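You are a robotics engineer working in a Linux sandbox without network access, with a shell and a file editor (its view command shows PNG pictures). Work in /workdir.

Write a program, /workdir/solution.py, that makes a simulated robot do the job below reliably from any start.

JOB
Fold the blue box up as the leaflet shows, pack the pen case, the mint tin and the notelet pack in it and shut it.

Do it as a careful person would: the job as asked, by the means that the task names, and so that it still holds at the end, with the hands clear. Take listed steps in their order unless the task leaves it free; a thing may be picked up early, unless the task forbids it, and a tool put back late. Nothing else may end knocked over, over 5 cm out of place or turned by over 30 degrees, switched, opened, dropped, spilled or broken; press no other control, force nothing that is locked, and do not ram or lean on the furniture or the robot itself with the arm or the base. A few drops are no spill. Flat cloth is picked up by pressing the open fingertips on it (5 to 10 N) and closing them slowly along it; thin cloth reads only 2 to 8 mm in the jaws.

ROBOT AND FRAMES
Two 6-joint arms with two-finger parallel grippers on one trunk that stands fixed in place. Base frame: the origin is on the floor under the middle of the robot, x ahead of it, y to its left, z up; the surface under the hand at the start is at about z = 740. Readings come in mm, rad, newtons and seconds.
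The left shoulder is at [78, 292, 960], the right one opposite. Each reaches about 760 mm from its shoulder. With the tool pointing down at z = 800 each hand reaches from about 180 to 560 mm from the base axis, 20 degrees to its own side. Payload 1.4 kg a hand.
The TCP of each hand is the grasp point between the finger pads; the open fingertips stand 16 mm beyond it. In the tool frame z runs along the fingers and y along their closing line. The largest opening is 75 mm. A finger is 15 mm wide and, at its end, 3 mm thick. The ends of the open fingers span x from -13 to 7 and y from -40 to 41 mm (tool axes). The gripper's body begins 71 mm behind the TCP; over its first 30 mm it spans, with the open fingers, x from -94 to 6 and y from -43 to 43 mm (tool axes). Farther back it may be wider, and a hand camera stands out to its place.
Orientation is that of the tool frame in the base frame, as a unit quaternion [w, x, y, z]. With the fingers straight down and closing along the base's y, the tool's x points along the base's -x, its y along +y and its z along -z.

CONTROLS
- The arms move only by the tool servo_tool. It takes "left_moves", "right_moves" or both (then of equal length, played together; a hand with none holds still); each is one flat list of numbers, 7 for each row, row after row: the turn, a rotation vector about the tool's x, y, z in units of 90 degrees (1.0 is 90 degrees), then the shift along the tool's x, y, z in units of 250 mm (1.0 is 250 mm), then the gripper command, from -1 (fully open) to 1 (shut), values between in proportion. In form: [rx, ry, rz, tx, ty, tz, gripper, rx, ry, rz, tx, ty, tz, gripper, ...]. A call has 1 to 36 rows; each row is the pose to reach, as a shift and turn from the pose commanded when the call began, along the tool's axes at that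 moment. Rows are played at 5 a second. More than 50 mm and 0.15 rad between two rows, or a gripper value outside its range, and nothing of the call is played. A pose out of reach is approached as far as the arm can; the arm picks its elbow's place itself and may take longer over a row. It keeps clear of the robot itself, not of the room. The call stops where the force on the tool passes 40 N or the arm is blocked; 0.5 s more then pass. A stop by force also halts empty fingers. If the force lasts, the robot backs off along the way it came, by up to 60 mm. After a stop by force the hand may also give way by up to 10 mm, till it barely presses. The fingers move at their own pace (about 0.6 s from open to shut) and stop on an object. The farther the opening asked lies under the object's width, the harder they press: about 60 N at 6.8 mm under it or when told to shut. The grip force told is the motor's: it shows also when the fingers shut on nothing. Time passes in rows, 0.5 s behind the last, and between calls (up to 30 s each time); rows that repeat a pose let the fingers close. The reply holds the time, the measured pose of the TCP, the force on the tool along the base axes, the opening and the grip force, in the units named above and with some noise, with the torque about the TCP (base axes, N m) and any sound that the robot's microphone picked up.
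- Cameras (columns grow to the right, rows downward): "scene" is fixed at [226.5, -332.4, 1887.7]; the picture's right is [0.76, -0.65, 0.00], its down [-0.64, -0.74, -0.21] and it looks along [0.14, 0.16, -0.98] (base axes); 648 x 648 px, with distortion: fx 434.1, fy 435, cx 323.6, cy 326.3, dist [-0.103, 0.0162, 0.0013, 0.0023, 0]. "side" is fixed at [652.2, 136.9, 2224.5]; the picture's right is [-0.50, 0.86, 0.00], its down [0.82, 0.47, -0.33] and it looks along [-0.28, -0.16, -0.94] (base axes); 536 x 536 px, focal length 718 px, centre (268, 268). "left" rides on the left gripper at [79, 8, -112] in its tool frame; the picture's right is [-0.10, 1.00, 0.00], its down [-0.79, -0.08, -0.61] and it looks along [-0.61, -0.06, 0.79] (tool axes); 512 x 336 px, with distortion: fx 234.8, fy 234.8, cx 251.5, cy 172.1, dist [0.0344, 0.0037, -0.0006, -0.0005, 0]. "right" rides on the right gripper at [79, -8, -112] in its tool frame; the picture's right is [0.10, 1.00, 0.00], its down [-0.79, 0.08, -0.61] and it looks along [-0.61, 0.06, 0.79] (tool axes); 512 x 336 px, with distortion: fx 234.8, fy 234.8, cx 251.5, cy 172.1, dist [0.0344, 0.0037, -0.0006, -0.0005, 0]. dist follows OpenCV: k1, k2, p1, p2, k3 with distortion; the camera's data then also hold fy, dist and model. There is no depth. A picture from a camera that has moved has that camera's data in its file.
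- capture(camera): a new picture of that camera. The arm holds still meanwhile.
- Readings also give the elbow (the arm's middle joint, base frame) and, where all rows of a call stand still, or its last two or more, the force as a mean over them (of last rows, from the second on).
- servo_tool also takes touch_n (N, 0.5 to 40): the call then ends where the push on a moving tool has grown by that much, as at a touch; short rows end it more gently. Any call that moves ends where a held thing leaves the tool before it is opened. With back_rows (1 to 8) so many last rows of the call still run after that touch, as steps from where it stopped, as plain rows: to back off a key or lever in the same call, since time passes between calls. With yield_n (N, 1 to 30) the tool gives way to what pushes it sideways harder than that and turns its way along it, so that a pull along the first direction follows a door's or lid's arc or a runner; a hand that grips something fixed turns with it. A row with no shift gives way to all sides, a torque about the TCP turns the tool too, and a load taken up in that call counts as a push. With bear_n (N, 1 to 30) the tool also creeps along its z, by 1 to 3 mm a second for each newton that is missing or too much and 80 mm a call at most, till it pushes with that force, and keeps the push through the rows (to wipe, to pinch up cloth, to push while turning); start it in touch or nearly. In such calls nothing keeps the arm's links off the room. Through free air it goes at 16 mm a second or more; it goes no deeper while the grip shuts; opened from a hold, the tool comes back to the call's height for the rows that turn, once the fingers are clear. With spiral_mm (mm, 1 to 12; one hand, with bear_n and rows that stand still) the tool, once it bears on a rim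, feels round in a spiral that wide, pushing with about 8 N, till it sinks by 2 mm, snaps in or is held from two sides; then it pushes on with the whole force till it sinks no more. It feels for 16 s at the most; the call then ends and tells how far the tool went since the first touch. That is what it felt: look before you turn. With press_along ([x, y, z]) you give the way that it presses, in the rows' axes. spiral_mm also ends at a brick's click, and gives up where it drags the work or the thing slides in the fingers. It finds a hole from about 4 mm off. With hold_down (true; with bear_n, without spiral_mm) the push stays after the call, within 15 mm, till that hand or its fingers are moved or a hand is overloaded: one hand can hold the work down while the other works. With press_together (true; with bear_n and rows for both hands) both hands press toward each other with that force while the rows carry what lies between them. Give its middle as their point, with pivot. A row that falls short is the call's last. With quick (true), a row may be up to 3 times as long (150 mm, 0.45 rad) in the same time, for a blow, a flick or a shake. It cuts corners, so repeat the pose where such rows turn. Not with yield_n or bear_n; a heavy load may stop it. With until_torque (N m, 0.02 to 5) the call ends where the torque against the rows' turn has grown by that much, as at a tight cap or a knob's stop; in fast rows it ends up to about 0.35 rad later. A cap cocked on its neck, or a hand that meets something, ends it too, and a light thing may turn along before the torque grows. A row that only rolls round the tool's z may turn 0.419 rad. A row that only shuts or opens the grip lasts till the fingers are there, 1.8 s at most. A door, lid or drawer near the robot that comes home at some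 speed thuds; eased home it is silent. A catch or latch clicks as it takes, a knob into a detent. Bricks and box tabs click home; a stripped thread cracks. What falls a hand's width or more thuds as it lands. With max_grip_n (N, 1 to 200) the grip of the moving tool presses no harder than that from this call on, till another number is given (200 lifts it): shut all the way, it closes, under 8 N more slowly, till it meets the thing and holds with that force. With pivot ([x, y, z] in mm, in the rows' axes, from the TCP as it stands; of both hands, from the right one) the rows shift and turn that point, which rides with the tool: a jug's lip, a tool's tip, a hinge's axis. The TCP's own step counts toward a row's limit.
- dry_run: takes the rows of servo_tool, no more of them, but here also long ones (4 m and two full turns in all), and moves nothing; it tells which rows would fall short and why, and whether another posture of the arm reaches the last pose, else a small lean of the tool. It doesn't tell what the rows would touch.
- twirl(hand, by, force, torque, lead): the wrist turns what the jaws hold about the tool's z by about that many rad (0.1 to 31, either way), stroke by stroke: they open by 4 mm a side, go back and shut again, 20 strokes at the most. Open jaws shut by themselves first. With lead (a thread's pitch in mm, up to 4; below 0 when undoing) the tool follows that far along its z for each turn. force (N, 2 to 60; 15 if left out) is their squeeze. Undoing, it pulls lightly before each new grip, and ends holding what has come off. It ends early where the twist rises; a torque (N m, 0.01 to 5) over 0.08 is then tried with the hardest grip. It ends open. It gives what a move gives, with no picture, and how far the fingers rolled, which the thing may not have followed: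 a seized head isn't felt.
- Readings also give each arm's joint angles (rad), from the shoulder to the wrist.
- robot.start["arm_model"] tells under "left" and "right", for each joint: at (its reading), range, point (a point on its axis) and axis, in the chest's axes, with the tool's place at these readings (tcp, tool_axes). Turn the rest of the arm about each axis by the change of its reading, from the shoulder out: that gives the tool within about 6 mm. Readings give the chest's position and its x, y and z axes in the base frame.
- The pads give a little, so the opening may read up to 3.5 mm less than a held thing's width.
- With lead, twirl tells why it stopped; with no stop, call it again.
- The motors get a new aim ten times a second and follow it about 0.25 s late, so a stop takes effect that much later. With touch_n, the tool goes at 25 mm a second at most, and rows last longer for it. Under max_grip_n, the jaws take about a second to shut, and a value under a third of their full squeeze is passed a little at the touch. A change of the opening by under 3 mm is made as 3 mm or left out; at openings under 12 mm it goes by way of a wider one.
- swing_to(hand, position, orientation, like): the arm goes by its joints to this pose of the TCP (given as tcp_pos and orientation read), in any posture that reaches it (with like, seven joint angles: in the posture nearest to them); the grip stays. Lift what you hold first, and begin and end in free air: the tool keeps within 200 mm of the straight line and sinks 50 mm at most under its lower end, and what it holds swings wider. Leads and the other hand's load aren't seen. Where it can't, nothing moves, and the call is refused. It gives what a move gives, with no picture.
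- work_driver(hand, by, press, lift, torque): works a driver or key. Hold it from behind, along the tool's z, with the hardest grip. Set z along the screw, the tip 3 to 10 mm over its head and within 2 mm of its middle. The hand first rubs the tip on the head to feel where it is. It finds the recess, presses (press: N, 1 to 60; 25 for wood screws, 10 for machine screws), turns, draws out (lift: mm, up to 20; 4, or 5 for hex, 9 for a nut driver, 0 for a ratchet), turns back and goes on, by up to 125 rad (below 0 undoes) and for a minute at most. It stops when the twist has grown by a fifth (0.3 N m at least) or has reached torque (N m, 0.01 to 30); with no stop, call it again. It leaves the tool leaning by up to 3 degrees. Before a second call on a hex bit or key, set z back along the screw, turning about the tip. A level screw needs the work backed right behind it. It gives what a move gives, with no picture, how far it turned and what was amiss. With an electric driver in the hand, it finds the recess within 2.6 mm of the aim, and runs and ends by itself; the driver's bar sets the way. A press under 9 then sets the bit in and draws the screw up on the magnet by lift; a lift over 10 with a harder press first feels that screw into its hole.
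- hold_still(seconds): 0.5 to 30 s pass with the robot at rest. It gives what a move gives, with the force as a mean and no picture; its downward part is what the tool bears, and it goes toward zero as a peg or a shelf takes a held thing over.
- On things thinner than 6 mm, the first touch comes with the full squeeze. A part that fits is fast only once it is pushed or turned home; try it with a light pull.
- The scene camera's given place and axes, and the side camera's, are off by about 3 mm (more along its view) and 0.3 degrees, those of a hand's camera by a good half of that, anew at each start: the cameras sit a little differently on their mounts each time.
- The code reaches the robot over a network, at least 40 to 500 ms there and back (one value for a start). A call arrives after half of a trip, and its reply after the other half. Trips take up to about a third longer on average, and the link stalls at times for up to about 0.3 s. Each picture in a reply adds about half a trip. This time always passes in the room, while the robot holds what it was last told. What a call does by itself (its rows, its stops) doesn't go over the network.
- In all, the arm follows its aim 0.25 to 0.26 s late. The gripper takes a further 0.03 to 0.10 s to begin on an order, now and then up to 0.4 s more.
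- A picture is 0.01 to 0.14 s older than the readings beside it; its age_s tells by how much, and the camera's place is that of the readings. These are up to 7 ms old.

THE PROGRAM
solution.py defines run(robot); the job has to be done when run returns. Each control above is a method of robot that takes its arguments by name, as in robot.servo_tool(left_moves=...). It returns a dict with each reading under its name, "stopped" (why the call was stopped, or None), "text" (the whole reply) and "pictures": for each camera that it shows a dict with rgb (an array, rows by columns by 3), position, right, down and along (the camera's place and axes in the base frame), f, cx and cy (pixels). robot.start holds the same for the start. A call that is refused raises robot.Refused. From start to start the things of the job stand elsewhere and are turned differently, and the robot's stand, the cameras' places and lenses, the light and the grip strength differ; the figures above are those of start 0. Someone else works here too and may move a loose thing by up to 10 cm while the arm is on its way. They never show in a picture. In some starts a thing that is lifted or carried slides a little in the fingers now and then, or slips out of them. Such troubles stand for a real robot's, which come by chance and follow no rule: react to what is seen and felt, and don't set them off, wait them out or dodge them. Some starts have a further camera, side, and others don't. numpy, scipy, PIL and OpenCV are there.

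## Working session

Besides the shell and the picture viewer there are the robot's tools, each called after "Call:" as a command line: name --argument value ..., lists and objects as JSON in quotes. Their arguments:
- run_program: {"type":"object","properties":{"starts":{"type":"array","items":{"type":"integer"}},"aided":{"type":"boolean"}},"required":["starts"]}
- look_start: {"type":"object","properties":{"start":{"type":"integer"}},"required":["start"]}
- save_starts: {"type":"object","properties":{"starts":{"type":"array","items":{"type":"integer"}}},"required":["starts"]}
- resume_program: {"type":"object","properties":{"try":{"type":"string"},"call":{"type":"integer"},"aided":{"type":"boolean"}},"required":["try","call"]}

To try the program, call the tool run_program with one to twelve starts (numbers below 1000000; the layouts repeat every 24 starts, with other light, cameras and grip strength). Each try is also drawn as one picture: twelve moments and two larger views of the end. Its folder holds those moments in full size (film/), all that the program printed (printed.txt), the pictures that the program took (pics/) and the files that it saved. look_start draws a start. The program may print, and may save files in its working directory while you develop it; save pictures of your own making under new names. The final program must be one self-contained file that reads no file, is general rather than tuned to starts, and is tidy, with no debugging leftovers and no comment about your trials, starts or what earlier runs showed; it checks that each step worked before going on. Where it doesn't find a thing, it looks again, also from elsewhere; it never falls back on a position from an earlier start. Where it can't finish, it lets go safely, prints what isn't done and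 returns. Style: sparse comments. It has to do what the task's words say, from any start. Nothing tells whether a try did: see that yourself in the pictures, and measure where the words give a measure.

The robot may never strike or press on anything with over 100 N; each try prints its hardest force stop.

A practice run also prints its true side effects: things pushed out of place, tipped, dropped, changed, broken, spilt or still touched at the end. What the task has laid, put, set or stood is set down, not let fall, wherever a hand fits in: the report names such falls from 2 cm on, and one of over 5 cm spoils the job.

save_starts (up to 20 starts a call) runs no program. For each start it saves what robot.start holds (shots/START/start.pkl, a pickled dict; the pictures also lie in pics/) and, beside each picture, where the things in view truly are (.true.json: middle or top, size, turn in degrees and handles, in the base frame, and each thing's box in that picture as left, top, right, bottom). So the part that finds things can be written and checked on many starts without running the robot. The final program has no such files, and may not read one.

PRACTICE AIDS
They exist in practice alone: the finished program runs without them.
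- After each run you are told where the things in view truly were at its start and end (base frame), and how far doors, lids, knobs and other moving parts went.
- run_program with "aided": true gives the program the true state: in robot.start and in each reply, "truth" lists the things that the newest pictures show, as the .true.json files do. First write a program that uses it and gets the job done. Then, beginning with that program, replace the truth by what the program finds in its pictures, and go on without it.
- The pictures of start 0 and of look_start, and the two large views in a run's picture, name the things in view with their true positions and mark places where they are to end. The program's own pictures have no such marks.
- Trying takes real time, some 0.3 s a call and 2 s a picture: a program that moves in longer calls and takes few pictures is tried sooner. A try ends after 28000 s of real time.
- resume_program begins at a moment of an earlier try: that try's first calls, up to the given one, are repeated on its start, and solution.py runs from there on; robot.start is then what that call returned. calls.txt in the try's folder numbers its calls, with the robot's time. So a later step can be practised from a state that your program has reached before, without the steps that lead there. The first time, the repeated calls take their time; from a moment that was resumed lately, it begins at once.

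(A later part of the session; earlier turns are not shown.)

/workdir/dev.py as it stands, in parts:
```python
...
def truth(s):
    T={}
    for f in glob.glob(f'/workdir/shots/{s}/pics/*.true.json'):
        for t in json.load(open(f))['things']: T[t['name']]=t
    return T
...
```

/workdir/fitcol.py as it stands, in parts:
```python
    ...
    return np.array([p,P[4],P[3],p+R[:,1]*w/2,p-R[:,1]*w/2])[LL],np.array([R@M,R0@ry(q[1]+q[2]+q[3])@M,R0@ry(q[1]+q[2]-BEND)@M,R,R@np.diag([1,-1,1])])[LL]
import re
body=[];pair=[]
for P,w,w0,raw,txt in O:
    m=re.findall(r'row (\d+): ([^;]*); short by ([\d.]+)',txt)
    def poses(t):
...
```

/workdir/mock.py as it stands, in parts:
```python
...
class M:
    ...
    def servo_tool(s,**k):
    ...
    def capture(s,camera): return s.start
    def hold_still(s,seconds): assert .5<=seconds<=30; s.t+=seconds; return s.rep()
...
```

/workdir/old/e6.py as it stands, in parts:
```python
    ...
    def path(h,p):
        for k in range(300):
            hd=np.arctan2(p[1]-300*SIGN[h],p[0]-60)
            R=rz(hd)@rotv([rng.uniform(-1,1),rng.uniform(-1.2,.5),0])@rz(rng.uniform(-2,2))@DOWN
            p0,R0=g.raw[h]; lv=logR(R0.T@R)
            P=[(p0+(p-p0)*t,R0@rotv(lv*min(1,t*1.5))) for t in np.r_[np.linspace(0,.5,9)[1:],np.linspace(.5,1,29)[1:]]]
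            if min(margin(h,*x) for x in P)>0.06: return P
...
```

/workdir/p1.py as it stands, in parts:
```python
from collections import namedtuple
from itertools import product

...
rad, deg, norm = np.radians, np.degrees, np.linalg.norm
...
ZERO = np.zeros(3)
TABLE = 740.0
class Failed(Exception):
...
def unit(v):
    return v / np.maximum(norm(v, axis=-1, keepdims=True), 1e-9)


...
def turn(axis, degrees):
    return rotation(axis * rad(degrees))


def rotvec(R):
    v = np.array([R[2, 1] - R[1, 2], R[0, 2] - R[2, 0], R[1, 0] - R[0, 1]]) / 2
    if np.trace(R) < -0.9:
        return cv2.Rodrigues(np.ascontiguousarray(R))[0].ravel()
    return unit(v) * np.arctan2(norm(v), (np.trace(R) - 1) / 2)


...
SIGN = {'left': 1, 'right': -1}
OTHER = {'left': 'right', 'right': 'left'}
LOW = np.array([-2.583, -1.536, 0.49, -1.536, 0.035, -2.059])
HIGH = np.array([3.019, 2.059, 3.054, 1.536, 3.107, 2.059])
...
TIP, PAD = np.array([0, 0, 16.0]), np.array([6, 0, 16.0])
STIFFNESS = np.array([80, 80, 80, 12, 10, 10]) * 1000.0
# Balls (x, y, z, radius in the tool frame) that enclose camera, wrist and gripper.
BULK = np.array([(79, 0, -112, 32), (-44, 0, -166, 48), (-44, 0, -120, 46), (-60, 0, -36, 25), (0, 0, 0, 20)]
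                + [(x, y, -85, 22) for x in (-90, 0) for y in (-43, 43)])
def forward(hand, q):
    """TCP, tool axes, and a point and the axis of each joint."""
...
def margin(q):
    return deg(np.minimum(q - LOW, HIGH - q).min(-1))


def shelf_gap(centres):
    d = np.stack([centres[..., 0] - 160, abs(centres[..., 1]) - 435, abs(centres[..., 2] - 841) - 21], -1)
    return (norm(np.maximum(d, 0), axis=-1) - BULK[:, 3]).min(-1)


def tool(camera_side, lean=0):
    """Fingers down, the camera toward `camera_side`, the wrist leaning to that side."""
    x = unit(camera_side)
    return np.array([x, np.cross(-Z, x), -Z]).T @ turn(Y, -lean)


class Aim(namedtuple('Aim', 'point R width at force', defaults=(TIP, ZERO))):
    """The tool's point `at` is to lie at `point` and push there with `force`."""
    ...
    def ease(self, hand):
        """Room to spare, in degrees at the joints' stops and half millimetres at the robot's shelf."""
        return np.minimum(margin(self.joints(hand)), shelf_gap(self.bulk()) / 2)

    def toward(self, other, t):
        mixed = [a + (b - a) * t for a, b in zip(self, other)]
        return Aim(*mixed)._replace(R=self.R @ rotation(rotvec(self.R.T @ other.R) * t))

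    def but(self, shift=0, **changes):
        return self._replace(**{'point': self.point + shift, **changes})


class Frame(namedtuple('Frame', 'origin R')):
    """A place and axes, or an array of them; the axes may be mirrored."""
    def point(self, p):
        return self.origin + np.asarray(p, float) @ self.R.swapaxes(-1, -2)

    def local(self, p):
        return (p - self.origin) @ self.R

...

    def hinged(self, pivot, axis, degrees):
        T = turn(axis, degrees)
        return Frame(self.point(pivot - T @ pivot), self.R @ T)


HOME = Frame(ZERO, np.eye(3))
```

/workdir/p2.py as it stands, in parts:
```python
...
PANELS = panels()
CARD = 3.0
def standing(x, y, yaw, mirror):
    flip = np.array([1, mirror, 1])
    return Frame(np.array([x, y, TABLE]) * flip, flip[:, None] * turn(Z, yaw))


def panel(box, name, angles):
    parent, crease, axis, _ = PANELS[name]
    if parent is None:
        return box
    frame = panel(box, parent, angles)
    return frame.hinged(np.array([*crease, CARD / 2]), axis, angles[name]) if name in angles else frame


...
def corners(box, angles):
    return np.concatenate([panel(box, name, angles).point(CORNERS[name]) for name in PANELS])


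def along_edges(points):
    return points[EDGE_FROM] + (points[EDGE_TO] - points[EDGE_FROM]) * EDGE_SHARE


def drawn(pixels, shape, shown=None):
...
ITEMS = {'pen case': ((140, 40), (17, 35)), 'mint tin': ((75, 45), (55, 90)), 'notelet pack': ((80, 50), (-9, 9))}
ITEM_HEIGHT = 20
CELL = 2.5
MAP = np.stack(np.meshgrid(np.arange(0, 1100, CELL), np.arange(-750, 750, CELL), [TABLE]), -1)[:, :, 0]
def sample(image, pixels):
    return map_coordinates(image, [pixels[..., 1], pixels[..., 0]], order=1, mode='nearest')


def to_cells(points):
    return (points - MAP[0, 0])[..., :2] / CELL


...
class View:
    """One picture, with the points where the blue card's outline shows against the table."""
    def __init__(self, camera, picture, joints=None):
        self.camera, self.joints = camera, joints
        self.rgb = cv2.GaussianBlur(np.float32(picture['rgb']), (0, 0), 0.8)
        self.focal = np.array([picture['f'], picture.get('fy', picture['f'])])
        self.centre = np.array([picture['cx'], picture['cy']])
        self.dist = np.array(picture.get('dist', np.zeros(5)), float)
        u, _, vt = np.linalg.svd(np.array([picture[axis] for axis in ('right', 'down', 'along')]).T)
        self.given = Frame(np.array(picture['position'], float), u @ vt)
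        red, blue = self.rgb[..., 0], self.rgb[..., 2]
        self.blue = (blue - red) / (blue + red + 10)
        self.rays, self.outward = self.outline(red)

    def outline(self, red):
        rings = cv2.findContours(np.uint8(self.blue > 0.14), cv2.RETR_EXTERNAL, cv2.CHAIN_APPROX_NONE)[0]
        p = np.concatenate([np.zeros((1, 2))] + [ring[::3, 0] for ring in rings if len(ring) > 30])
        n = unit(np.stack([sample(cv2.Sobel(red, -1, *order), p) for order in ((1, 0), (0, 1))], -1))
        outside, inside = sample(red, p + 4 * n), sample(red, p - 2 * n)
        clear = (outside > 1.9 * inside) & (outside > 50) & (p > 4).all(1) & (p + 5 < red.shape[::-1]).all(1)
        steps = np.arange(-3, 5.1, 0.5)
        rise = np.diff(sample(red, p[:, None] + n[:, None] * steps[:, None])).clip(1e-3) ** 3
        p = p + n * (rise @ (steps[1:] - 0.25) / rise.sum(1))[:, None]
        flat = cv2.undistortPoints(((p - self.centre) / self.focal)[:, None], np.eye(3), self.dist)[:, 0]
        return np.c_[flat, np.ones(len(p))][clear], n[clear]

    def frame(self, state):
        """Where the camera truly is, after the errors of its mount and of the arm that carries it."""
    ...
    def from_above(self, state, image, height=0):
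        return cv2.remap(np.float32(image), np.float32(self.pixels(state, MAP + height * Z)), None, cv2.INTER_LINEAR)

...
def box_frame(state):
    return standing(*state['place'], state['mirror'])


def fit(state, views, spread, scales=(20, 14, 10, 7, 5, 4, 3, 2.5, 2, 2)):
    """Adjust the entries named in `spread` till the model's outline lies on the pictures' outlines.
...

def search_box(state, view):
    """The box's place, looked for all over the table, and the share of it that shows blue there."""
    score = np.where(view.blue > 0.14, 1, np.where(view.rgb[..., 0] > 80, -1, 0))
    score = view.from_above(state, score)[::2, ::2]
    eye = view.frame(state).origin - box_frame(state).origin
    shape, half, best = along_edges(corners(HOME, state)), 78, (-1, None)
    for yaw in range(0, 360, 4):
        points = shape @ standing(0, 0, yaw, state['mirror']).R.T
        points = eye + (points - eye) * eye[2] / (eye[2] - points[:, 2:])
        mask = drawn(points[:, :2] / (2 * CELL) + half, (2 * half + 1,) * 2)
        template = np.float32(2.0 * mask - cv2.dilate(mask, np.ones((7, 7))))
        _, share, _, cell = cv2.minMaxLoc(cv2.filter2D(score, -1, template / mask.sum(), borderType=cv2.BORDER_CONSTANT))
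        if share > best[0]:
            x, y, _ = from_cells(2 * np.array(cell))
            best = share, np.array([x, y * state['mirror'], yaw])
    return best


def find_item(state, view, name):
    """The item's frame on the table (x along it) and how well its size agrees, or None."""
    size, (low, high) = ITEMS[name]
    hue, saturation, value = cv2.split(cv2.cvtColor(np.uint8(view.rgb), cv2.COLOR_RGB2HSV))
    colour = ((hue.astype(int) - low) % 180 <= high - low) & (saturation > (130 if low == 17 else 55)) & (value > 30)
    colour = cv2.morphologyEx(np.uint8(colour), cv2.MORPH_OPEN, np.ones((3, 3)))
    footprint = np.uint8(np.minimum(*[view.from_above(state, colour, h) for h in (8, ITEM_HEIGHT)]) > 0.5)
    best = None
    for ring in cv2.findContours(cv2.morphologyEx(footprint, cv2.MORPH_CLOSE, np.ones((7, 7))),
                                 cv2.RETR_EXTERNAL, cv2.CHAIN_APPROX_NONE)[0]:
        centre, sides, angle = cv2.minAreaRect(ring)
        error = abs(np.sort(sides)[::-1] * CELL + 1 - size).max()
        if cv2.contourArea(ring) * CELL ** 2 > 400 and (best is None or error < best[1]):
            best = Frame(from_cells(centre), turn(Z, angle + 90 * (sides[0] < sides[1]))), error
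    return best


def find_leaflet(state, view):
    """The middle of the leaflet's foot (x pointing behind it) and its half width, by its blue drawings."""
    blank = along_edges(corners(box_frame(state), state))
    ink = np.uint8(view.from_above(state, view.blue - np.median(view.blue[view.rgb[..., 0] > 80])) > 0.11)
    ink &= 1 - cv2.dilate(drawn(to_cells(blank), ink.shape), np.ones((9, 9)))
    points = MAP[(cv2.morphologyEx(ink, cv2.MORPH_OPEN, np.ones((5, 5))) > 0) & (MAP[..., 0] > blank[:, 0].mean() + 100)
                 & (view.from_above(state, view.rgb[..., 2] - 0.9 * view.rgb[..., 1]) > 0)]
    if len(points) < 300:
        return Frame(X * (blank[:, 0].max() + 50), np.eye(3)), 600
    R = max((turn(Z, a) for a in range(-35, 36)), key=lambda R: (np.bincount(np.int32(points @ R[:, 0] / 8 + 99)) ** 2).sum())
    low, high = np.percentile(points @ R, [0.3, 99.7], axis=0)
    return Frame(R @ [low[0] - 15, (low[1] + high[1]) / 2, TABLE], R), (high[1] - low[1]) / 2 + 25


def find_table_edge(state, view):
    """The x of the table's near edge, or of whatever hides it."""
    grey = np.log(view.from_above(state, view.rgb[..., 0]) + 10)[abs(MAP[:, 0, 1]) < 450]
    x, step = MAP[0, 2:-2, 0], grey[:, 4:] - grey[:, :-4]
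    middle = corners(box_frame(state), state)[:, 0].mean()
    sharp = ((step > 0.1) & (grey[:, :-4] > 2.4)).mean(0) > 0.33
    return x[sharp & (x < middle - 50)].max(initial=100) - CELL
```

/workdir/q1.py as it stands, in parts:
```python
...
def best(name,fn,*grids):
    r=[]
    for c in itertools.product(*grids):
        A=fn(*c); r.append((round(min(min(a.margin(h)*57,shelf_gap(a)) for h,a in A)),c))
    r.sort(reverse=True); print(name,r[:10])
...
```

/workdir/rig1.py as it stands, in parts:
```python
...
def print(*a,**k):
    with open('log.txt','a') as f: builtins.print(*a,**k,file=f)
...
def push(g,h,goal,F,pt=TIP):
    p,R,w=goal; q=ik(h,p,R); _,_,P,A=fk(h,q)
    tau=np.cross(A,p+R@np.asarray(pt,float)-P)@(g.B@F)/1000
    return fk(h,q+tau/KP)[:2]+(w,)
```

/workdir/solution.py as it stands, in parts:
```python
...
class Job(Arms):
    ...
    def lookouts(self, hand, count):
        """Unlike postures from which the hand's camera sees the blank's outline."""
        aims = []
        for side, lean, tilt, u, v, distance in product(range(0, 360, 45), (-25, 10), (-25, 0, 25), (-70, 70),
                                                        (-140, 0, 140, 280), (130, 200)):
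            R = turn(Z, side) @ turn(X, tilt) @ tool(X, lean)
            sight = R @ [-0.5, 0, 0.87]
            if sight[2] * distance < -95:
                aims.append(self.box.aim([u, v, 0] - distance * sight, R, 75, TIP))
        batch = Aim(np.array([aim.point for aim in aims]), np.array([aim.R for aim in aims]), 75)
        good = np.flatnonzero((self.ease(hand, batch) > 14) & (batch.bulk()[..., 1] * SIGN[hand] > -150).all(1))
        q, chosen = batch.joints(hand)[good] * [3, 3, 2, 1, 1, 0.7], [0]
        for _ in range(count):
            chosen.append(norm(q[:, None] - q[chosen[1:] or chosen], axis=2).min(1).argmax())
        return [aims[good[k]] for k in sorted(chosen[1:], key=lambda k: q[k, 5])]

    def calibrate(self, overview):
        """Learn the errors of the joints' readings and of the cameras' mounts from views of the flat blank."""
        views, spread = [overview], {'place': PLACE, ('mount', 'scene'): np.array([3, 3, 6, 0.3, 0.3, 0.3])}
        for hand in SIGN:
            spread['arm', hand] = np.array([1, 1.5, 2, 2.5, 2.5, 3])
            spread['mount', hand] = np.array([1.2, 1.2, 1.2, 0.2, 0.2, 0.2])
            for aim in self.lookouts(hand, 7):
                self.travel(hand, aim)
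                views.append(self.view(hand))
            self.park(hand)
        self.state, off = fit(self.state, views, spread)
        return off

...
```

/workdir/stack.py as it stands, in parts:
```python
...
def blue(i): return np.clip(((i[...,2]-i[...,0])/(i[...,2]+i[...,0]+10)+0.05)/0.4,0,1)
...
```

```bash
cd /workdir && mkdir -p bak && cp p1.py p2.py p3.py p4.py bak/ && python3 - <<'E'
import re
s=open('p1.py').read()
s=s.replace("from collections import namedtuple\n","import re\nfrom collections import namedtuple\nfrom functools import partial\n")
s=s.replace("LOW = np.array([-2.583, -1.536, 0.49","LOW = np.array([-2.583, -0.87, 0.49")
s=s.replace("(79, 0, -112, 32)","(81, 0, -116, 26)")
s=s.replace('''        """Room to spare, in degrees at the joints' stops and half millimetres at the robot's shelf."""
        return np.minimum(margin(self.joints(hand)), shelf_gap(self.bulk()) / 2)''','''        """Room to spare: degrees at the joints' stops, or half the millimetres to the shelf and the table."""
        bulk = self.bulk()
        height = (bulk[..., :3, 2] - BULK[:3, 3]).min(-1) - TABLE
        return np.minimum(margin(self.joints(hand)), np.minimum(shelf_gap(bulk), height) / 2)''')
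s=s.replace('''    def hinged(self, pivot, axis, degrees):
        T = turn(axis, degrees)
        return Frame(self.point(pivot - T @ pivot), self.R @ T)''','''    def child(self, p, R):
        return Frame(self.point(p), self.R @ R)

    def hinged(self, pivot, axis, degrees):
        T = turn(axis, degrees)
        return self.child(pivot - T @ pivot, T)''')
s+='''

def stacked(frames):
    return Frame(*map(np.array, zip(*frames)))
'''
s=s.replace("HOME = Frame(ZERO, np.eye(3))\n\n\n\n","HOME = Frame(ZERO, np.eye(3))\n\n\n")
open('p1.py','w').write(s)

s=open('p2.py').read()
s=s.replace('''        red, blue = self.rgb[..., 0], self.rgb[..., 2]
        self.blue = (blue - red) / (blue + red + 10)
''','''        red, green, blue = cv2.split(self.rgb)
        self.blue = (blue - red) / (blue + red + 10)
        self.card = (self.blue > 0.14) & (blue > green)
''')
s=s.replace("np.uint8(self.blue > 0.14), cv2.RETR_EXTERNAL","np.uint8(self.card), cv2.RETR_EXTERNAL")
s=s.replace('''def search_box(state, view):
    """The box's place, looked for all over the table, and the share of it that shows blue there."""
    score = np.where(view.blue > 0.14, 1, np.where(view.rgb[..., 0] > 80, -1, 0))
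    score = view.from_above(state, score)[::2, ::2]
    eye = view.frame(state).origin - box_frame(state).origin
''','''def search_box(state, views):
    """The box's place, looked for all over the table in pictures of one camera."""
    card, bright = np.any([(view.card, view.rgb[..., 0] > 80) for view in views], 0)
    score = views[0].from_above(state, np.where(card, 1, -0.5 * bright))[::2, ::2]
    eye = views[0].frame(state).origin - box_frame(state).origin
''')
s=s.replace('''            best = share, np.array([x, y * state['mirror'], yaw])
    return best
''','''            best = share, np.array([x, y * state['mirror'], yaw])
    return best[1]
''')
s=s.replace('''def find_item(state, view, name):
    """The item's frame on the table (x along it) and how well its size agrees, or None."""''','''def find_item(state, view, name, level=0):
    """The frame of the item (x along it) that lies `level` over the table, and by how much its size is off."""''')
s=s.replace("view.from_above(state, colour, h) for h in","view.from_above(state, colour, level + h) for h in")
s=s.replace("    best = None\n    for ring","    best = None, np.inf\n    for ring").replace("(best is None or error < best[1])","error < best[1]")
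s=s.replace('''def find_leaflet(state, view):''','''def find_leaflet(state, views):''')
s=s.replace('''    ink = np.uint8(view.from_above(state, view.blue - np.median(view.blue[view.rgb[..., 0] > 80])) > 0.11)
''','''    ink = np.any([(view.blue > np.median(view.blue[view.rgb[..., 0] > 80]) + 0.11)
                  & (view.rgb[..., 2] > 0.9 * view.rgb[..., 1]) for view in views], 0)
    ink = np.uint8(views[0].from_above(state, ink) > 0.5)
''')
s=s.replace('''& (MAP[..., 0] > blank[:, 0].mean() + 100)
                 & (view.from_above(state, view.rgb[..., 2] - 0.9 * view.rgb[..., 1]) > 0)]''','''& (MAP[..., 0] > blank[:, 0].mean() + 100)]''')
open('p2.py','w').write(s)
E
cat > p3.py <<'E'


# ---------------------------------------------------------------- moving

class Arms:
    def __init__(self, robot):
        self.robot, self.reply = robot, robot.start
        self.state = {('arm', hand): np.zeros(6) for hand in SIGN}
        self.sent, self.aim, self.trim, self.clicks = {}, {}, {}, 0
        for hand in SIGN:
            self.adopt(hand, self.width(hand))

    def joints(self, hand):
        return np.delete(self.reply[hand + '_joint angles'], 2)

    def width(self, hand):
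        return self.reply[hand + '_gripper_width']

    def pose(self, hand):
        return Frame(*forward(hand, self.joints(hand) + rad(self.state['arm', hand]))[:2])

    def lag(self, hand):
        return self.pose(hand).point(self.aim[hand].at) - self.aim[hand].point

    def adopt(self, hand, width):
        self.sent[hand], self.trim[hand] = self.joints(hand), ZERO
        self.aim[hand] = self.pose(hand).aim(TIP, np.eye(3), width, TIP)

    def settle(self, hand):
        """Make up, from now on, for what the joints' friction has left of the last move."""
        self.trim[hand] = (self.trim[hand] - 0.8 * self.lag(hand)).clip(-8, 8)

    def command(self, hand, aim):
        """Joint angles that lie beyond the aim by as much as the soft joints give under its force."""
        q = aim.but(self.trim[hand]).joints(hand)
        points, axes = forward(hand, q)[2:]
        return q + np.cross(axes, aim.point - points) @ aim.force / STIFFNESS - rad(self.state['arm', hand])

    def rows(self, paths, step, swing):
        rows, now = [], {hand: self.aim[hand] for hand in paths}
        for k in range(max(map(len, paths.values()))):
            goal = {hand: path[min(k, len(path) - 1)] for hand, path in paths.items()}
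            count = 1
            for hand, b in goal.items():
                a = now[hand]
                poses = [forward(hand, self.command(hand, a.toward(b, t)))[:2] for t in np.linspace(0, 1, 5)]
                for (p0, R0), (p1, R1) in zip(poses, poses[1:]):
                    count = max(count, norm(p1 - p0) * 4 / 35, norm(rotvec(R0.T @ R1)) * 4 / 0.125)
                count = max(count, norm(b.point - a.point - a.R @ (b.at - a.at)) / step,
                            deg(norm(rotvec(a.R.T @ b.R))) / swing)
            count = int(np.ceil(count))
            rows += [{hand: now[hand].toward(goal[hand], i / count) for hand in paths} for i in range(1, count + 1)]
            now = goal
        return rows

    def play(self, rows, options):
        moves = {}
        for hand in rows[0]:
            start, flat = Frame(*forward(hand, self.sent[hand])[:2]), []
            for row in rows:
                self.aim[hand], self.sent[hand] = row[hand], self.command(hand, row[hand]).clip(LOW + 0.01, HIGH - 0.01)
                p, R = forward(hand, self.sent[hand])[:2]
                grip = np.clip(1 - row[hand].width / 37.5, -1, 1)
                flat += [*rotvec(start.R.T @ R) / (np.pi / 2), *start.local(p) / 250, grip]
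            moves[hand + '_moves'] = [float(value) for value in flat]
        self.reply = self.robot.servo_tool(**moves, **options)
        self.clicks += self.reply['text'].count('click')

    def move(self, paths, step=35, swing=8, rest=0, carrying=False, **options):
        """Play {hand: [Aim, ...]}. Card that slips off a finger does not end it, unless it is being carried."""
        rows = self.rows(paths, step, swing)
        rows += rows[-1:] * rest
        if min(margin(aim.joints(hand)) for row in rows for hand, aim in row.items()) < -6:
            raise Failed('a pose is out of reach')
        while rows:
            self.play(rows[:36], options)
            stopped, text, meant = self.reply['stopped'], self.reply['text'], dict(self.aim)
            if not stopped and 'out of reach' not in text:
                rows = rows[36:]
                continue
            for hand in SIGN if stopped else paths:
                self.adopt(hand, meant[hand].width)
            if carrying or 'left the tool' not in text:
                raise Failed(stopped or 'the arm fell short')
            rows = [{**meant, **row} for row in rows[int(re.search(r'row (\d+)', text)[1]) - 1:] or rows[-1:]]
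            rows[:1] = self.rows({hand: [aim] for hand, aim in rows[0].items()}, step, swing)

    def go(self, hand, *aims, **options):
        self.move({hand: aims}, **options)

    def wait(self, seconds):
        self.reply = self.robot.hold_still(seconds=seconds)

    def route(self, hand, aim, obstacles, balls=BULK):
        """A way by the joints, raised where the fingertips would sink or the balls would touch an obstacle."""
        now, way, heights = self.aim[hand], [], []
        qa, qb = now.joints(hand), aim.joints(hand)
        for t in np.linspace(0, 1, int(max(abs(qb - qa).max() / 0.22, norm(aim.point - now.point) / 55)) + 2)[1:-1]:
            between, pose = now.toward(aim, t), Frame(*forward(hand, qa + (qb - qa) * t)[:2])
            way.append(between.but(R=pose.R, point=pose.point(between.at)))
            x, y, z = (obstacles[:, None] - pose.point(balls[:, :3])).T
            reach = (balls[:, 3:] + 12) ** 2 - x * x - y * y
            lift = (z + np.sqrt(reach.clip(0)))[reach > 0].max(initial=-np.inf)
            heights.append(max(between.point[2], way[-1].point[2] + lift))
        self.trim[hand] = ZERO
        return [a.but(Z * (max(heights[max(k - 1, 0):k + 2]) - a.point[2])) for k, a in enumerate(way)] + [aim]

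    def view(self, camera):
        picture = self.robot.capture(camera=camera)['pictures'][camera]
        return View(camera, picture, self.joints(camera) if camera in SIGN else None)


# ---------------------------------------------------------------- poses, on one box or on an array of them

# Places in a cross-section are complex numbers, y + iz.
FRONT, BACK, WALL, LID = -91.6 + 1.5j, 91.6 + 1.5j, 48, 173.1
FORE_FINGER, HIND_FINGER = 1, -1
SHUT = dict.fromkeys(list(PANELS)[1:], 90)
SLOTS = {'pen case': (0, 45, 0), 'mint tin': (-42, -25, 90), 'notelet pack': (42, -25, 90)}
GRASPS = list(product((0, 12, -12), (0, 15, -15, -32)))
Fold = namedtuple('Fold', 'panel ways start end away grip')


def arc(degrees):
    return np.exp(1j * rad(degrees))


def tip(frame, place, tilt=0, width=0, finger=0, push=0, lean=15, x=10):
    """One fingertip, or the middle of both, in a cross-section; the jaws close in that plane."""
    return frame.aim([x, place.real, place.imag], turn(X, tilt) @ tool(X, lean), width,
                     PAD + finger * width / 2 * Y, np.array([0, push.real, push.imag]))


def side_crease(s, camera, v, box):
    return box.child([s * 96.5, v, 0], np.array([camera * Y, -s * X, Z]).T)


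def top_crease(box):
    return box.child([0, -145, 0], np.eye(3))


def on_side(crease, lean, box, angle=80, away=0):
    return tip(crease(box), 1.5j - (14 + away) * arc(-angle), 90 - angle, push=-4j * (angle > 125), lean=lean)


def on_ear(s, e, flip, lean, box, angle, away=0):
    along = turn(Z, s * e * angle) @ (e * Y)
    return box.aim([s * 97.5, e * 88.3, 24 + away] + along * (36 + 6 * flip), tool(along * flip, lean), 0)


def on_front(box, away=0):
    return tip(box, complex(-88.2, 22 + away))


def on_wing(s, lean, angles, box, angle, away=0):
    R = np.array([-s * X, -s * Z, -Y]).T @ turn(Y, -lean)
    return panel(box, ('wing', s), {**angles, ('wing', s): angle}).aim([s * 110, 278 + away, 1.5], R, 0)


def on_lid(back, lid, place):
    return BACK + WALL * arc(back) + place * arc(back + lid)


def on_flap(x, lean, angles, box, angle, away=0):
    """The lid is drawn down as the flap turns, which keeps the forearm off the tray."""
    back, lid = [np.interp(angle, (75, 135), (angles[name], low)) for name, low in (('back', 26), ('lid', -3))]
    return tip(box, on_lid(back, lid, LID + (12 + away) * arc(angle)), back + lid + angle - 90, lean=lean, x=x)


def under_lid(box, back, lid, place, tilt, width=0, force=0):
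    return tip(box, on_lid(back, lid, place - 1.5j), tilt, width, HIND_FINGER, 1j * force * arc(back + lid))


def astride(box, lid, flap, on_top, below, push=0):
    """One finger on the lid and one on its flap, so far from the crease between them."""
    hind, fore = on_lid(90, lid, LID - on_top - 1.5j), on_lid(90, lid, LID + (below - 1.5j) * arc(flap))
    return tip(box, hind, np.angle(hind - fore, deg=True), abs(hind - fore), HIND_FINGER, push, x=-20)


def on_item(tilt, lean, flip, item, away=0):
    return item.aim([0, 0, 5 + abs(tilt) / 3 + away], turn(Z, flip) @ turn(X, tilt) @ tool(X, lean), 0, TIP)


def balls_of(name):
    length, width = ITEMS[name][0]
    return np.array([(x * (length - width) / 2, 0, 0, 0.65 * width) for x in np.linspace(-1, 1, 4)])
E
cat > p4.py <<'E'


# ---------------------------------------------------------------- finding and holding

PLACE = np.array([20, 20, 5])
STANCES = (250, 330), (330, 150), (400, 420)


class Bench(Arms):
    def __init__(self, robot):
        super().__init__(robot)
        self.state.update(mirror=1, place=np.array([400.0, 0, 180]))
        self.leaflet, self.leaflet_width = Frame(X * 700, np.eye(3)), 600
        self.items, self.sideways = {}, 540

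    @property
    def box(self):
        return box_frame(self.state)

    def at(self, place):
        return standing(*place, self.state['mirror'])

    def room(self, points, radius=0):
        """How far points keep from the leaflet, which leans back, and from the ends of the table."""
        x, y, z = np.moveaxis(self.leaflet.local(points), -1, 0)
        gap = np.maximum(0.87 * -x + 0.45 * z, abs(y) - self.leaflet_width)
        return (np.minimum(gap, self.sideways - abs(points[..., 1])) - radius).min(-1)

    def ease(self, hand, *aims):
        def own_side(aim):
            return (aim.bulk()[..., 1] * SIGN[hand]).min(-1) + 220
        return np.min([(aim.ease(hand), self.room(aim.bulk(), BULK[:, 3]) / 2, own_side(aim) / 2) for aim in aims], (0, 1))

    def choose(self, ways, aims):
        """The first of (hand, pose) whose aims are well within reach, else the least cramped."""
        ease = [min(self.ease(hand, *aims(pose)), 10) for hand, pose in ways]
        if max(ease) < -2:
            raise Failed('no hand reaches it')
        return ways[np.argmax(ease)]

    def obstacles(self):
        tops = [item.point(balls_of(name)[:, :3] + [0, y, ITEM_HEIGHT]) for name, item in self.items.items() for y in (-20, 20)]
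        return np.concatenate([along_edges(corners(self.box, self.state))[::3], *tops])

    def travel(self, hand, aim, balls=BULK, **options):
        self.go(hand, *self.route(hand, aim, self.obstacles(), balls), **options)

    def park(self, *hands, stance=STANCES[0]):
        x, y = stance
        self.move({hand: self.route(hand, Aim(np.array([x, y * SIGN[hand], 950]), tool(-X), 75), self.obstacles())
                   for hand in hands})

    def let_go(self, hand, opening=24, away=70):
        aim = self.aim[hand].but(force=ZERO)
        wide = aim.but(width=min(self.width(hand) + opening, 75))
        self.go(hand, aim, wide, rest=2 * (opening > 0))
        self.go(hand, wide.but(-away * unit(aim.R @ [0.1, 0, 1] - 0.3 * Z)), step=25)

    def withdraw(self):
        for hand in SIGN:
            with suppress(Failed):
                self.let_go(hand)
        for hand in SIGN:
            with suppress(Failed):
                self.park(hand)

    def agreement(self, state, views, offs):
        """The share of the blue outline in front of the leaflet that the model explains."""
        explained = []
        for view, off in zip(views, offs):
            eye, R = view.frame(state)
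            rays = view.rays @ R.T
            spots = eye + rays * (eye[2] - TABLE) / (-rays[:, 2:]).clip(0.01)
            explained += list(off[(self.room(spots[:, None]) > 0) | (off < 4)] < 4)
        return sum(explained) / (len(explained) + 8)

    def believe(self, views, spread, **guess):
        state, offs = fit({**self.state, **guess}, views, spread)
        agrees = self.agreement(state, views, offs) > 0.55
        if agrees:
            self.state.update(state)
        return agrees

    def spread(self, loose=()):
        return {'place': PLACE, **{name: 15 if name in loose else 1.5 for name in PANELS if name in self.state}}

    def look(self, hand, loose=()):
        if not self.believe([self.view(hand), self.view('scene')], self.spread(loose)):
            raise Failed('the box does not look as it should')

    def find_box(self):
        views = []
        for stance in STANCES[1], STANCES[0], STANCES[2]:
            self.park(*SIGN, stance=stance)
            views.append(self.view('scene'))
            if views[1:] and self.believe(views, self.spread(), place=search_box(self.state, views)):
                return views
        raise Failed('the box is not to be seen')

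    def locate(self, name):
        found = []
        for stance in STANCES:
            self.park(*SIGN, stance=stance)
            for camera in sorted(self.robot.start['pictures'], key=lambda camera: camera in SIGN):
                found.append(find_item(self.state, self.view(camera), name))
                if found[-1][1] < 14:
                    return found[-1][0]
        item, error = min(found, key=lambda find: find[1])
        if error > 45:
            raise Failed(f'the {name} is not to be seen')
        return item

    def approach(self, hand, hover, loose=()):
        """Go to hover(box), and look from there till the box is where it was thought to be."""
        for _ in range(3):
            self.travel(hand, hover(self.box))
            self.look(hand, loose)
            if norm(hover(self.box).point - self.aim[hand].point) < 20:
                return self.go(hand, hover(self.box))
        raise Failed('the box keeps moving')

    def check_grip(self, hand, thickness):
        if not thickness - 2.2 - thickness / 12 < self.width(hand) < thickness + 4:
            raise Failed('the fingers do not hold it')

    def pinch(self, hand, pose, away, force, thickness=CARD, opening=50, loose=()):
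        self.approach(hand, lambda box: pose(box, away=away).but(width=opening), loose)
        self.go(hand, pose(self.box, away=8).but(width=opening), step=22, max_grip_n=force)
        self.settle(hand)
        self.go(hand, pose(self.box).but(width=opening), pose(self.box), rest=2)
        self.check_grip(hand, thickness)

    def hold_down(self, hand, v, force):
        def pose(box, height, push=0):
            return tip(box, complex(v, CARD + height), -20 * np.sign(v), push=-1j * push)
        if not self.aim[hand].force.any():
            self.approach(hand, partial(pose, height=75))
            self.go(hand, pose(self.box, 8), step=28)
            self.go(hand, pose(self.box, -2), pose(self.box, 0, force), step=6)

    def hold_tray(self):
        if not self.aim[self.front].force.any():
            self.pinch(self.front, on_front, 60, 200, thickness=9, opening=36)
        self.go(self.front, on_front(self.box).but(force=-6 * Z))

    def release(self, hand):
        if self.aim[hand].force.any():
            self.let_go(hand, opening=24 * (self.width(hand) > 1.5))

    def drag(self, hand, pose, goal):
        self.go(hand, *[pose(self.at(place)) for place in np.linspace(self.state['place'], goal, 4)],
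                step=18, swing=4, carrying=True)
        self.state['place'] = goal

    def pick(self, name):
        """Take the item; returns the hand and its tilt and lean."""
        width = ITEMS[name][0][1]
        item = self.items.pop(name, None) or self.locate(name)
        for _ in range(4):
            hands = sorted(SIGN, key=lambda hand: -SIGN[hand] * item.origin[1])
            hand, pose = self.choose([(hand, partial(on_item, *grasp, flip)) for grasp in GRASPS for hand in hands
                                      for flip in (0, 180)], lambda pose: [pose(item), pose(item, 70)])
            self.travel(hand, pose(item, 70).but(width=width + 25))
            before, (item, error) = item, find_item(self.state, self.view(hand), name)
            if error > 45:
                raise Failed(f'the {name} has gone')
            if norm(item.origin - before.origin) < 15 and abs(item.R[:, 0] @ before.R[:, 0]) > 0.95:
                break
        else:
            raise Failed(f'the {name} keeps moving')
        item = item.hinged(ZERO, Z, 180 * (item.R[:, 0] @ before.R[:, 0] < 0))
        self.go(hand, *[pose(item, away).but(width=width + 25) for away in (60, 24)], step=22, max_grip_n=35)
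        self.settle(hand)
        self.go(hand, pose(item).but(width=width + 25), step=12)
        if self.lag(hand)[2] > 6:
            raise Failed(f'the fingers do not get round the {name}')
        self.go(hand, pose(item), rest=2)
        self.check_grip(hand, width)
        self.go(hand, pose(item, 20), step=12, carrying=True)
        return hand, pose.args[:2]

    def put(self, name, hand, grasp, spot, away):
        """Set the item down at spot(box), coming down from so far above."""
        width = ITEMS[name][0][1]
        pose = self.choose([(hand, partial(on_item, *grasp, flip)) for flip in (0, 180)],
                           lambda pose: [pose(spot(self.box)), pose(spot(self.box), away)])[1]
        self.travel(hand, pose(spot(self.box), away), np.r_[BULK, balls_of(name)], step=28, carrying=True)
        self.check_grip(hand, width)
        view = self.view(hand)
        self.believe([view, self.view('scene')], self.spread())
        held, error = find_item(self.state, view, name, away)
        slid = (held.origin - self.pose(hand).point(TIP)) * [1, 1, 0] if error < 10 else ZERO
        self.go(hand, *[pose(spot(self.box), height).but(-slid) for height in (away, min(away, 24))], step=18, carrying=True)
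        self.settle(hand)
        self.go(hand, pose(spot(self.box), -1).but(-slid), step=8, carrying=True)
        self.go(hand, self.aim[hand].but(width=width + 12), rest=2)
        self.go(hand, self.aim[hand].but(80 * Z), step=20)
        self.go(hand, self.aim[hand].but(width=75))
        item, error = find_item(self.state, self.view(hand), name)
        if error > 14 or norm((item.origin - spot(self.box).origin)[:2]) > 14:
            raise Failed(f'the {name} does not lie where it should')
        self.items[name] = item
E
cat > p5.py <<'E'


# ---------------------------------------------------------------- the job

class Job(Bench):
    def survey(self):
        views = self.find_box()
        x, y, yaw = self.state['place']
        if not 90 < yaw % 360 < 270:
            self.state.update(mirror=-self.state['mirror'], place=np.array([x, -y, (180 - yaw) % 360]))
        self.front, self.back = ('left', 'right')[::self.state['mirror']]
        self.leaflet, self.leaflet_width = find_leaflet(self.state, views)
        self.edge = find_table_edge(self.state, views[1])
        self.calibrate(views[1])

    def lookouts(self, hand, count):
        """Unlike postures from which the hand's camera sees the blank's outline."""
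        aims = []
        for side, lean, tilt, u, v, distance in product(range(0, 360, 45), (-25, 10), (-25, 0, 25), (-70, 70),
                                                        (-140, 0, 140, 280), (130, 200)):
            R = turn(Z, side) @ turn(X, tilt) @ tool(X, lean)
            sight = R @ [-0.5, 0, 0.87]
            if sight[2] * distance < -95:
                aims.append(self.box.aim([u, v, 0] - distance * sight, R, 75, TIP))
        batch = Aim(*stacked(aim[:2] for aim in aims), 75)
        good = np.flatnonzero((self.ease(hand, batch) > 16) & (batch.bulk()[..., 0] > 150).all(1)
                              & (batch.bulk()[..., 1] * SIGN[hand] > -150).all(1))
        q, chosen = batch.joints(hand)[good] * [3, 3, 2, 1, 1, 0.7], [0]
        for _ in range(count):
            chosen.append(norm(q[:, None] - q[chosen[1:] or chosen], axis=2).min(1).argmax())
        return [aims[good[k]] for k in sorted(chosen[1:], key=lambda k: q[k, 5])]

    def calibrate(self, overview):
        """Learn the errors of the joints' readings and of the cameras' mounts from views of the flat blank."""
        views, spread = [overview], {'place': PLACE, ('mount', 'scene'): np.array([3, 3, 6, 0.3, 0.3, 0.3])}
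        for hand in SIGN:
            spread['arm', hand] = np.array([1, 1.5, 2, 2.5, 2.5, 3])
            spread['mount', hand] = np.array([1.2, 1.2, 0.5, 0.2, 0.2, 0.2])
            for aim in self.lookouts(hand, 7):
                self.travel(hand, aim)
                views.append(self.view(hand))
            self.park(hand)
        before, after = [fit(self.state, [view], {'place': PLACE})[0]['place'] for view in (overview, self.view('scene'))]
        if norm((after - before) * [1, 1, 3]) > 4 or not self.believe(views, spread):
            raise Failed('the blank has moved')

    def side_fold(self, s):
        return Fold(('side', s), [(hand, partial(on_side, partial(side_crease, s, camera, v), lean))
                                  for lean in (15, 25, 33, 40) for v in (0, -45, 45) for hand in SIGN for camera in (1, -1)],
                    start=80, end=149, away=70, grip=200)

    def ear_fold(self, s, e):
        return Fold(('ear', s, e), [(self.back if e > 0 else self.front, partial(on_ear, s, e, flip, lean))
                                    for lean in (12, 0, -15, 30) for flip in (1, -1)], start=30, end=150, away=60, grip=30)

    def wing_fold(self, s, angles):
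        return Fold(('wing', s), [(self.back, partial(on_wing, s, lean, angles)) for lean in (-18, -5, -30)],
                    start=25, end=153, away=92, grip=30)

    def flap_fold(self, angles):
        return Fold('flap', [(self.back, partial(on_flap, x, lean, angles)) for lean in (15, 30) for x in (10, 40)],
                    start=10, end=135, away=55, grip=30)

    def site(self, favourite, folds, angles):
        """A place for the box near the favourite one, on the table and with all these folds in reach."""
        shifts = np.array(list(product(range(-60, 61, 10), range(-40, 41, 10), range(-12, 13, 4))))
        boxes = stacked(map(self.at, favourite + shifts))
        outline = np.stack([boxes.point(p) for p in corners(HOME, angles)], 1)
        ease = [np.max([self.ease(hand, *stages(fold, boxes, pose)) for hand, pose in fold.ways], 0) for fold in folds]
        ease += [self.room(outline) / 2, (boxes.origin[:, 0] - self.edge - 75) / 2]
        return favourite + shifts[np.argmax(np.min(ease, 0).clip(max=8) - norm(shifts * [1, 1, 3], axis=1) / 30)]

    def plan(self):
        tray = {**SHUT, 'back': 42, 'lid': 5, 'flap': 0, ('wing', 1): 0, ('wing', -1): 0}
        self.work = self.site([390, 10, 180], [self.side_fold(s) for s in (1, -1)] + [self.flap_fold(tray)]
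                              + [self.ear_fold(s, e) for s in (1, -1) for e in (1, -1)], {})
        self.turned = self.site([440, 110, 150], [self.wing_fold(s, tray) for s in (1, -1)], tray)
        sweeps = (self.state['place'], {}), (self.work + [0, 45, 0], {}), (self.turned, SHUT)
        used = np.any([drawn(to_cells(along_edges(corners(self.at(place), angles))), MAP.shape[:2])
                       for end, angles in sweeps for place in np.linspace(self.work, end, 8)], 0)
        self.free = cv2.distanceTransform(np.uint8(~used), cv2.DIST_L2, 5) * CELL
        self.items = {name: self.locate(name) for name in ITEMS}
        self.sideways = max(self.sideways, *[abs(item.origin[1]) + 110 for item in self.items.values()])

    def make_room(self, name):
        """Set the item aside if it lies where the box or the hands will go."""
        def gaps(item):
            centres, radius = np.array([item.point(ball[:3]) for ball in balls_of(name)]), balls_of(name)[0, 3]
            others = [other.point(balls_of(key)[:, :3]) for key, other in self.items.items() if key != name]
            return [gap.min(0) - radius for gap in (sample(self.free, to_cells(centres)), centres[..., 0] - self.edge,
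                                                    cKDTree(np.concatenate(others)).query(centres)[0] - 30,
                                                    self.room(centres[..., None, :]))]

        item = self.items[name] = self.items.get(name) or self.locate(name)
        hand = 'left' if item.origin[1] > 0 else 'right'
        upright = max(self.ease(hand, on_item(0, lean, flip, item)) for lean in (0, 15, -15) for flip in (0, 180))
        if gaps(item)[0] > 15 and upright > 10:
            return
        spots = stacked(standing(x, y, yaw, 1) for x in range(220, 620, 20) for yaw in range(0, 180, 30)
                        for y in SIGN[hand] * np.arange(100, 461, 20))
        hand, grasp = self.pick(name)
        ease = [np.maximum(*[self.ease(hand, on_item(*way, flip, spots)) for flip in (0, 180)]) for way in (grasp, (0, 0))]
        k = np.argmax(np.min(gaps(spots) + [3 * e for e in ease], 0).clip(max=36) - norm(spots.origin - item.origin, axis=1) / 40)
        self.put(name, hand, grasp, lambda box: Frame(spots.origin[k], spots.R[k]), 20)

    def hook(self, hand, crease, inset, opening, press, grip, seconds):
        """Press one finger on the card, catch its edge with the other, and rock the hand to lift that edge."""
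        def rock(tilt, width, push=0, height=0):
            return tip(crease(self.box), complex(inset, 2 + height), -tilt, width, HIND_FINGER, -1j * push)

        self.go(hand, rock(-2, opening, height=9), step=25, max_grip_n=grip)
        self.settle(hand)
        self.go(hand, rock(-2, opening, height=-1), rock(-2, opening, press), step=6)
        self.go(hand, rock(-2, WALL + inset, press).but(width=0), rest=2)
        self.go(hand, rock(33, self.width(hand) - 4, 0.85 * press).but(width=0), swing=4)
        self.wait(seconds)
        if 0.8 < self.width(hand) < 8:
            return True
        self.go(hand, rock(33, self.width(hand), 10).but(width=0), rock(30, 75, 10), rock(28, 75, height=3), rock(10, 75, height=30))
        return False

    def hover(self, crease, box):
        return tip(crease(box), 19 + 70j, 0, 75, HIND_FINGER)

    def lift_side(self):
        ways = [(hand, partial(side_crease, s, camera, v)) for s in (1, -1) if self.state.get(('side', s), 0) < 55
                for v in (0, -40, 40) for hand in SIGN for camera in (1, -1)
                if self.box.point([s * 165, v, 0])[0] > self.edge or s < 0]
        hand, crease = self.choose(ways, lambda crease: [self.hover(crease, self.box)] + [
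            tip(crease(self.box), 19, tilt, 65, HIND_FINGER) for tilt in (5, -38)])
        name = 'side', crease.args[0]
        self.state.setdefault(name, 0)
        for _ in range(8):
            self.approach(hand, partial(self.hover, crease), [name])
            stroke = (19, 75, 27, 11) if self.state[name] < 12 else (6, 66, 20, 25)
            if self.hook(hand, crease, *stroke, seconds=3):
                break
            self.state[name] = min(self.state[name] + 15, 40)
        else:
            raise Failed('its edge does not come up')
        self.go(hand, on_side(crease, 15, self.box, 122, -9))
        self.wait(4)
        self.go(hand, on_side(crease, 15, self.box, 75, -9))
        self.state[name] = 68
        self.let_go(hand, opening=30, away=80)

    def bring_blank(self):
        ways = [way for s in (1, -1) if ('side', s) in self.state for way in self.side_fold(s).ways]
        for _ in range(4):
            start = self.state['place']
            if norm((self.work - start) * [1, 1, 3]) < 14:
                return
            for share in 1, 0.7, 0.4:
                places = np.linspace(start, start + share * (self.work - start), 3)
                with suppress(Failed):
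                    hand, pose = self.choose(ways, lambda pose: [pose(self.at(p), away=a) for p in places for a in (0, 70)])
                    break
            else:
                break
            self.park(OTHER[hand])
            self.pinch(hand, pose, 70, 200, loose=[('side', 1), ('side', -1)])
            self.drag(hand, pose, places[-1])
            self.let_go(hand, opening=36)
            self.look(hand)
        raise Failed('it does not get there')

    def crease(self, fold, loose=()):
        """Pinch a panel and hold it folded so far that it springs back to about a right angle."""
        hand, pose = self.choose(fold.ways, partial(stages, fold, self.box))
        if not self.aim[OTHER[hand]].force.any():
            self.park(OTHER[hand])
        start, rest = max(fold.start, self.state.setdefault(fold.panel, 0)), 0.68 * fold.end - 14.5
        self.pinch(hand, partial(pose, angle=start), fold.away, fold.grip, loose=loose)
        self.go(hand, *[pose(self.box, angle) for angle in np.linspace(start, fold.end, 7)], step=20, swing=7)
        self.wait(8)
        self.check_grip(hand, CARD)
        self.state[fold.panel] = rest
        self.go(hand, *[pose(self.box, angle) for angle in np.linspace(fold.end, rest, 4)],
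                pose(self.box, rest).but(width=26), step=20, rest=2)
        self.go(hand, pose(self.box, rest, fold.away).but(width=26), step=25)

    def fold_side(self, s):
        self.bring_blank()
        self.crease(self.side_fold(s), [('side', s)])

    def fold_ear(self, s, e):
        hand = self.back if e > 0 else self.front
        self.release(hand)
        if not self.aim[OTHER[hand]].force.any():
            self.park(hand)
        self.hold_down(OTHER[hand], -e * 120, 15)
        self.crease(self.ear_fold(s, e))

    def lift_front(self):
        self.release(self.back)
        self.park(self.back)
        self.state.setdefault('top', 0)
        for _ in range(4):
            self.approach(self.front, partial(self.hover, top_crease), ['top'])
            if self.state['top'] > 7:
                return
            self.hook(self.front, top_crease, 19, 75, 27, 11, seconds=6)
            self.state['top'] = 8
        raise Failed('its edge does not come up')

    def push_front(self, angle, place, tilt, width, force=0):
        return tip(self.box, FRONT - (place + 1.5j) * arc(-angle), tilt, width, FORE_FINGER, 1j * force * arc(-angle))

    def raise_front(self):
        """Scoop the wall up, and break the crease of its top while the jaws keep the next crease straight."""
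        def scoop(box, place):
            return tip(box, place, 50, 40, FORE_FINGER)

        def clamp(angle, tilt, push=0):
            return tip(self.box, FRONT - (WALL - 2) * arc(-angle) + 3j * (angle < 50), tilt, push=push)

        hand = self.front
        self.travel(hand, scoop(self.box, -208 + 60j))
        self.hold_down(self.back, 55, 22)
        self.approach(hand, partial(scoop, place=-208 + 60j))
        self.go(hand, scoop(self.box, -208 + 12j), step=20)
        self.settle(hand)
        self.go(hand, scoop(self.box, -205 + 4.5j), scoop(self.box, -182 + 4.5j), *[self.push_front(*row) for row in (
            (15, 66, 50, 40, 2), (38, 64, 50, 40, 3), (65, 62, 25, 40, 3), (88, 56, 2, 40, 3))], step=8)
        self.state.update(front=45)
        self.go(hand, self.push_front(88, 46, 2, 24, 2), step=8, max_grip_n=45)
        self.go(hand, clamp(87, 2).but(width=12), clamp(87, 2), rest=2)
        self.check_grip(hand, CARD)
        self.go(hand, clamp(70, 10, -2j), clamp(55, 15, -4j), clamp(40, 8, -1 - 8j), clamp(25, 0, -2 - 10j),
                clamp(20, -25, -2 - 10j), step=8, swing=4)
        self.wait(6)
        self.check_grip(hand, CARD)
        self.go(hand, clamp(36, 2), clamp(36, 2).but(width=40), step=10, rest=2)
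        self.state.update(front=34, top=50)

    def roll_front(self):
        """Push the wall up against the ears and roll its inner part down over them."""
        def roll(height, tilt, width, push):
            return tip(self.box, complex(-93, height), tilt, width, FORE_FINGER, push)

        hand = self.front
        self.hold_down(self.back, 55, 22)
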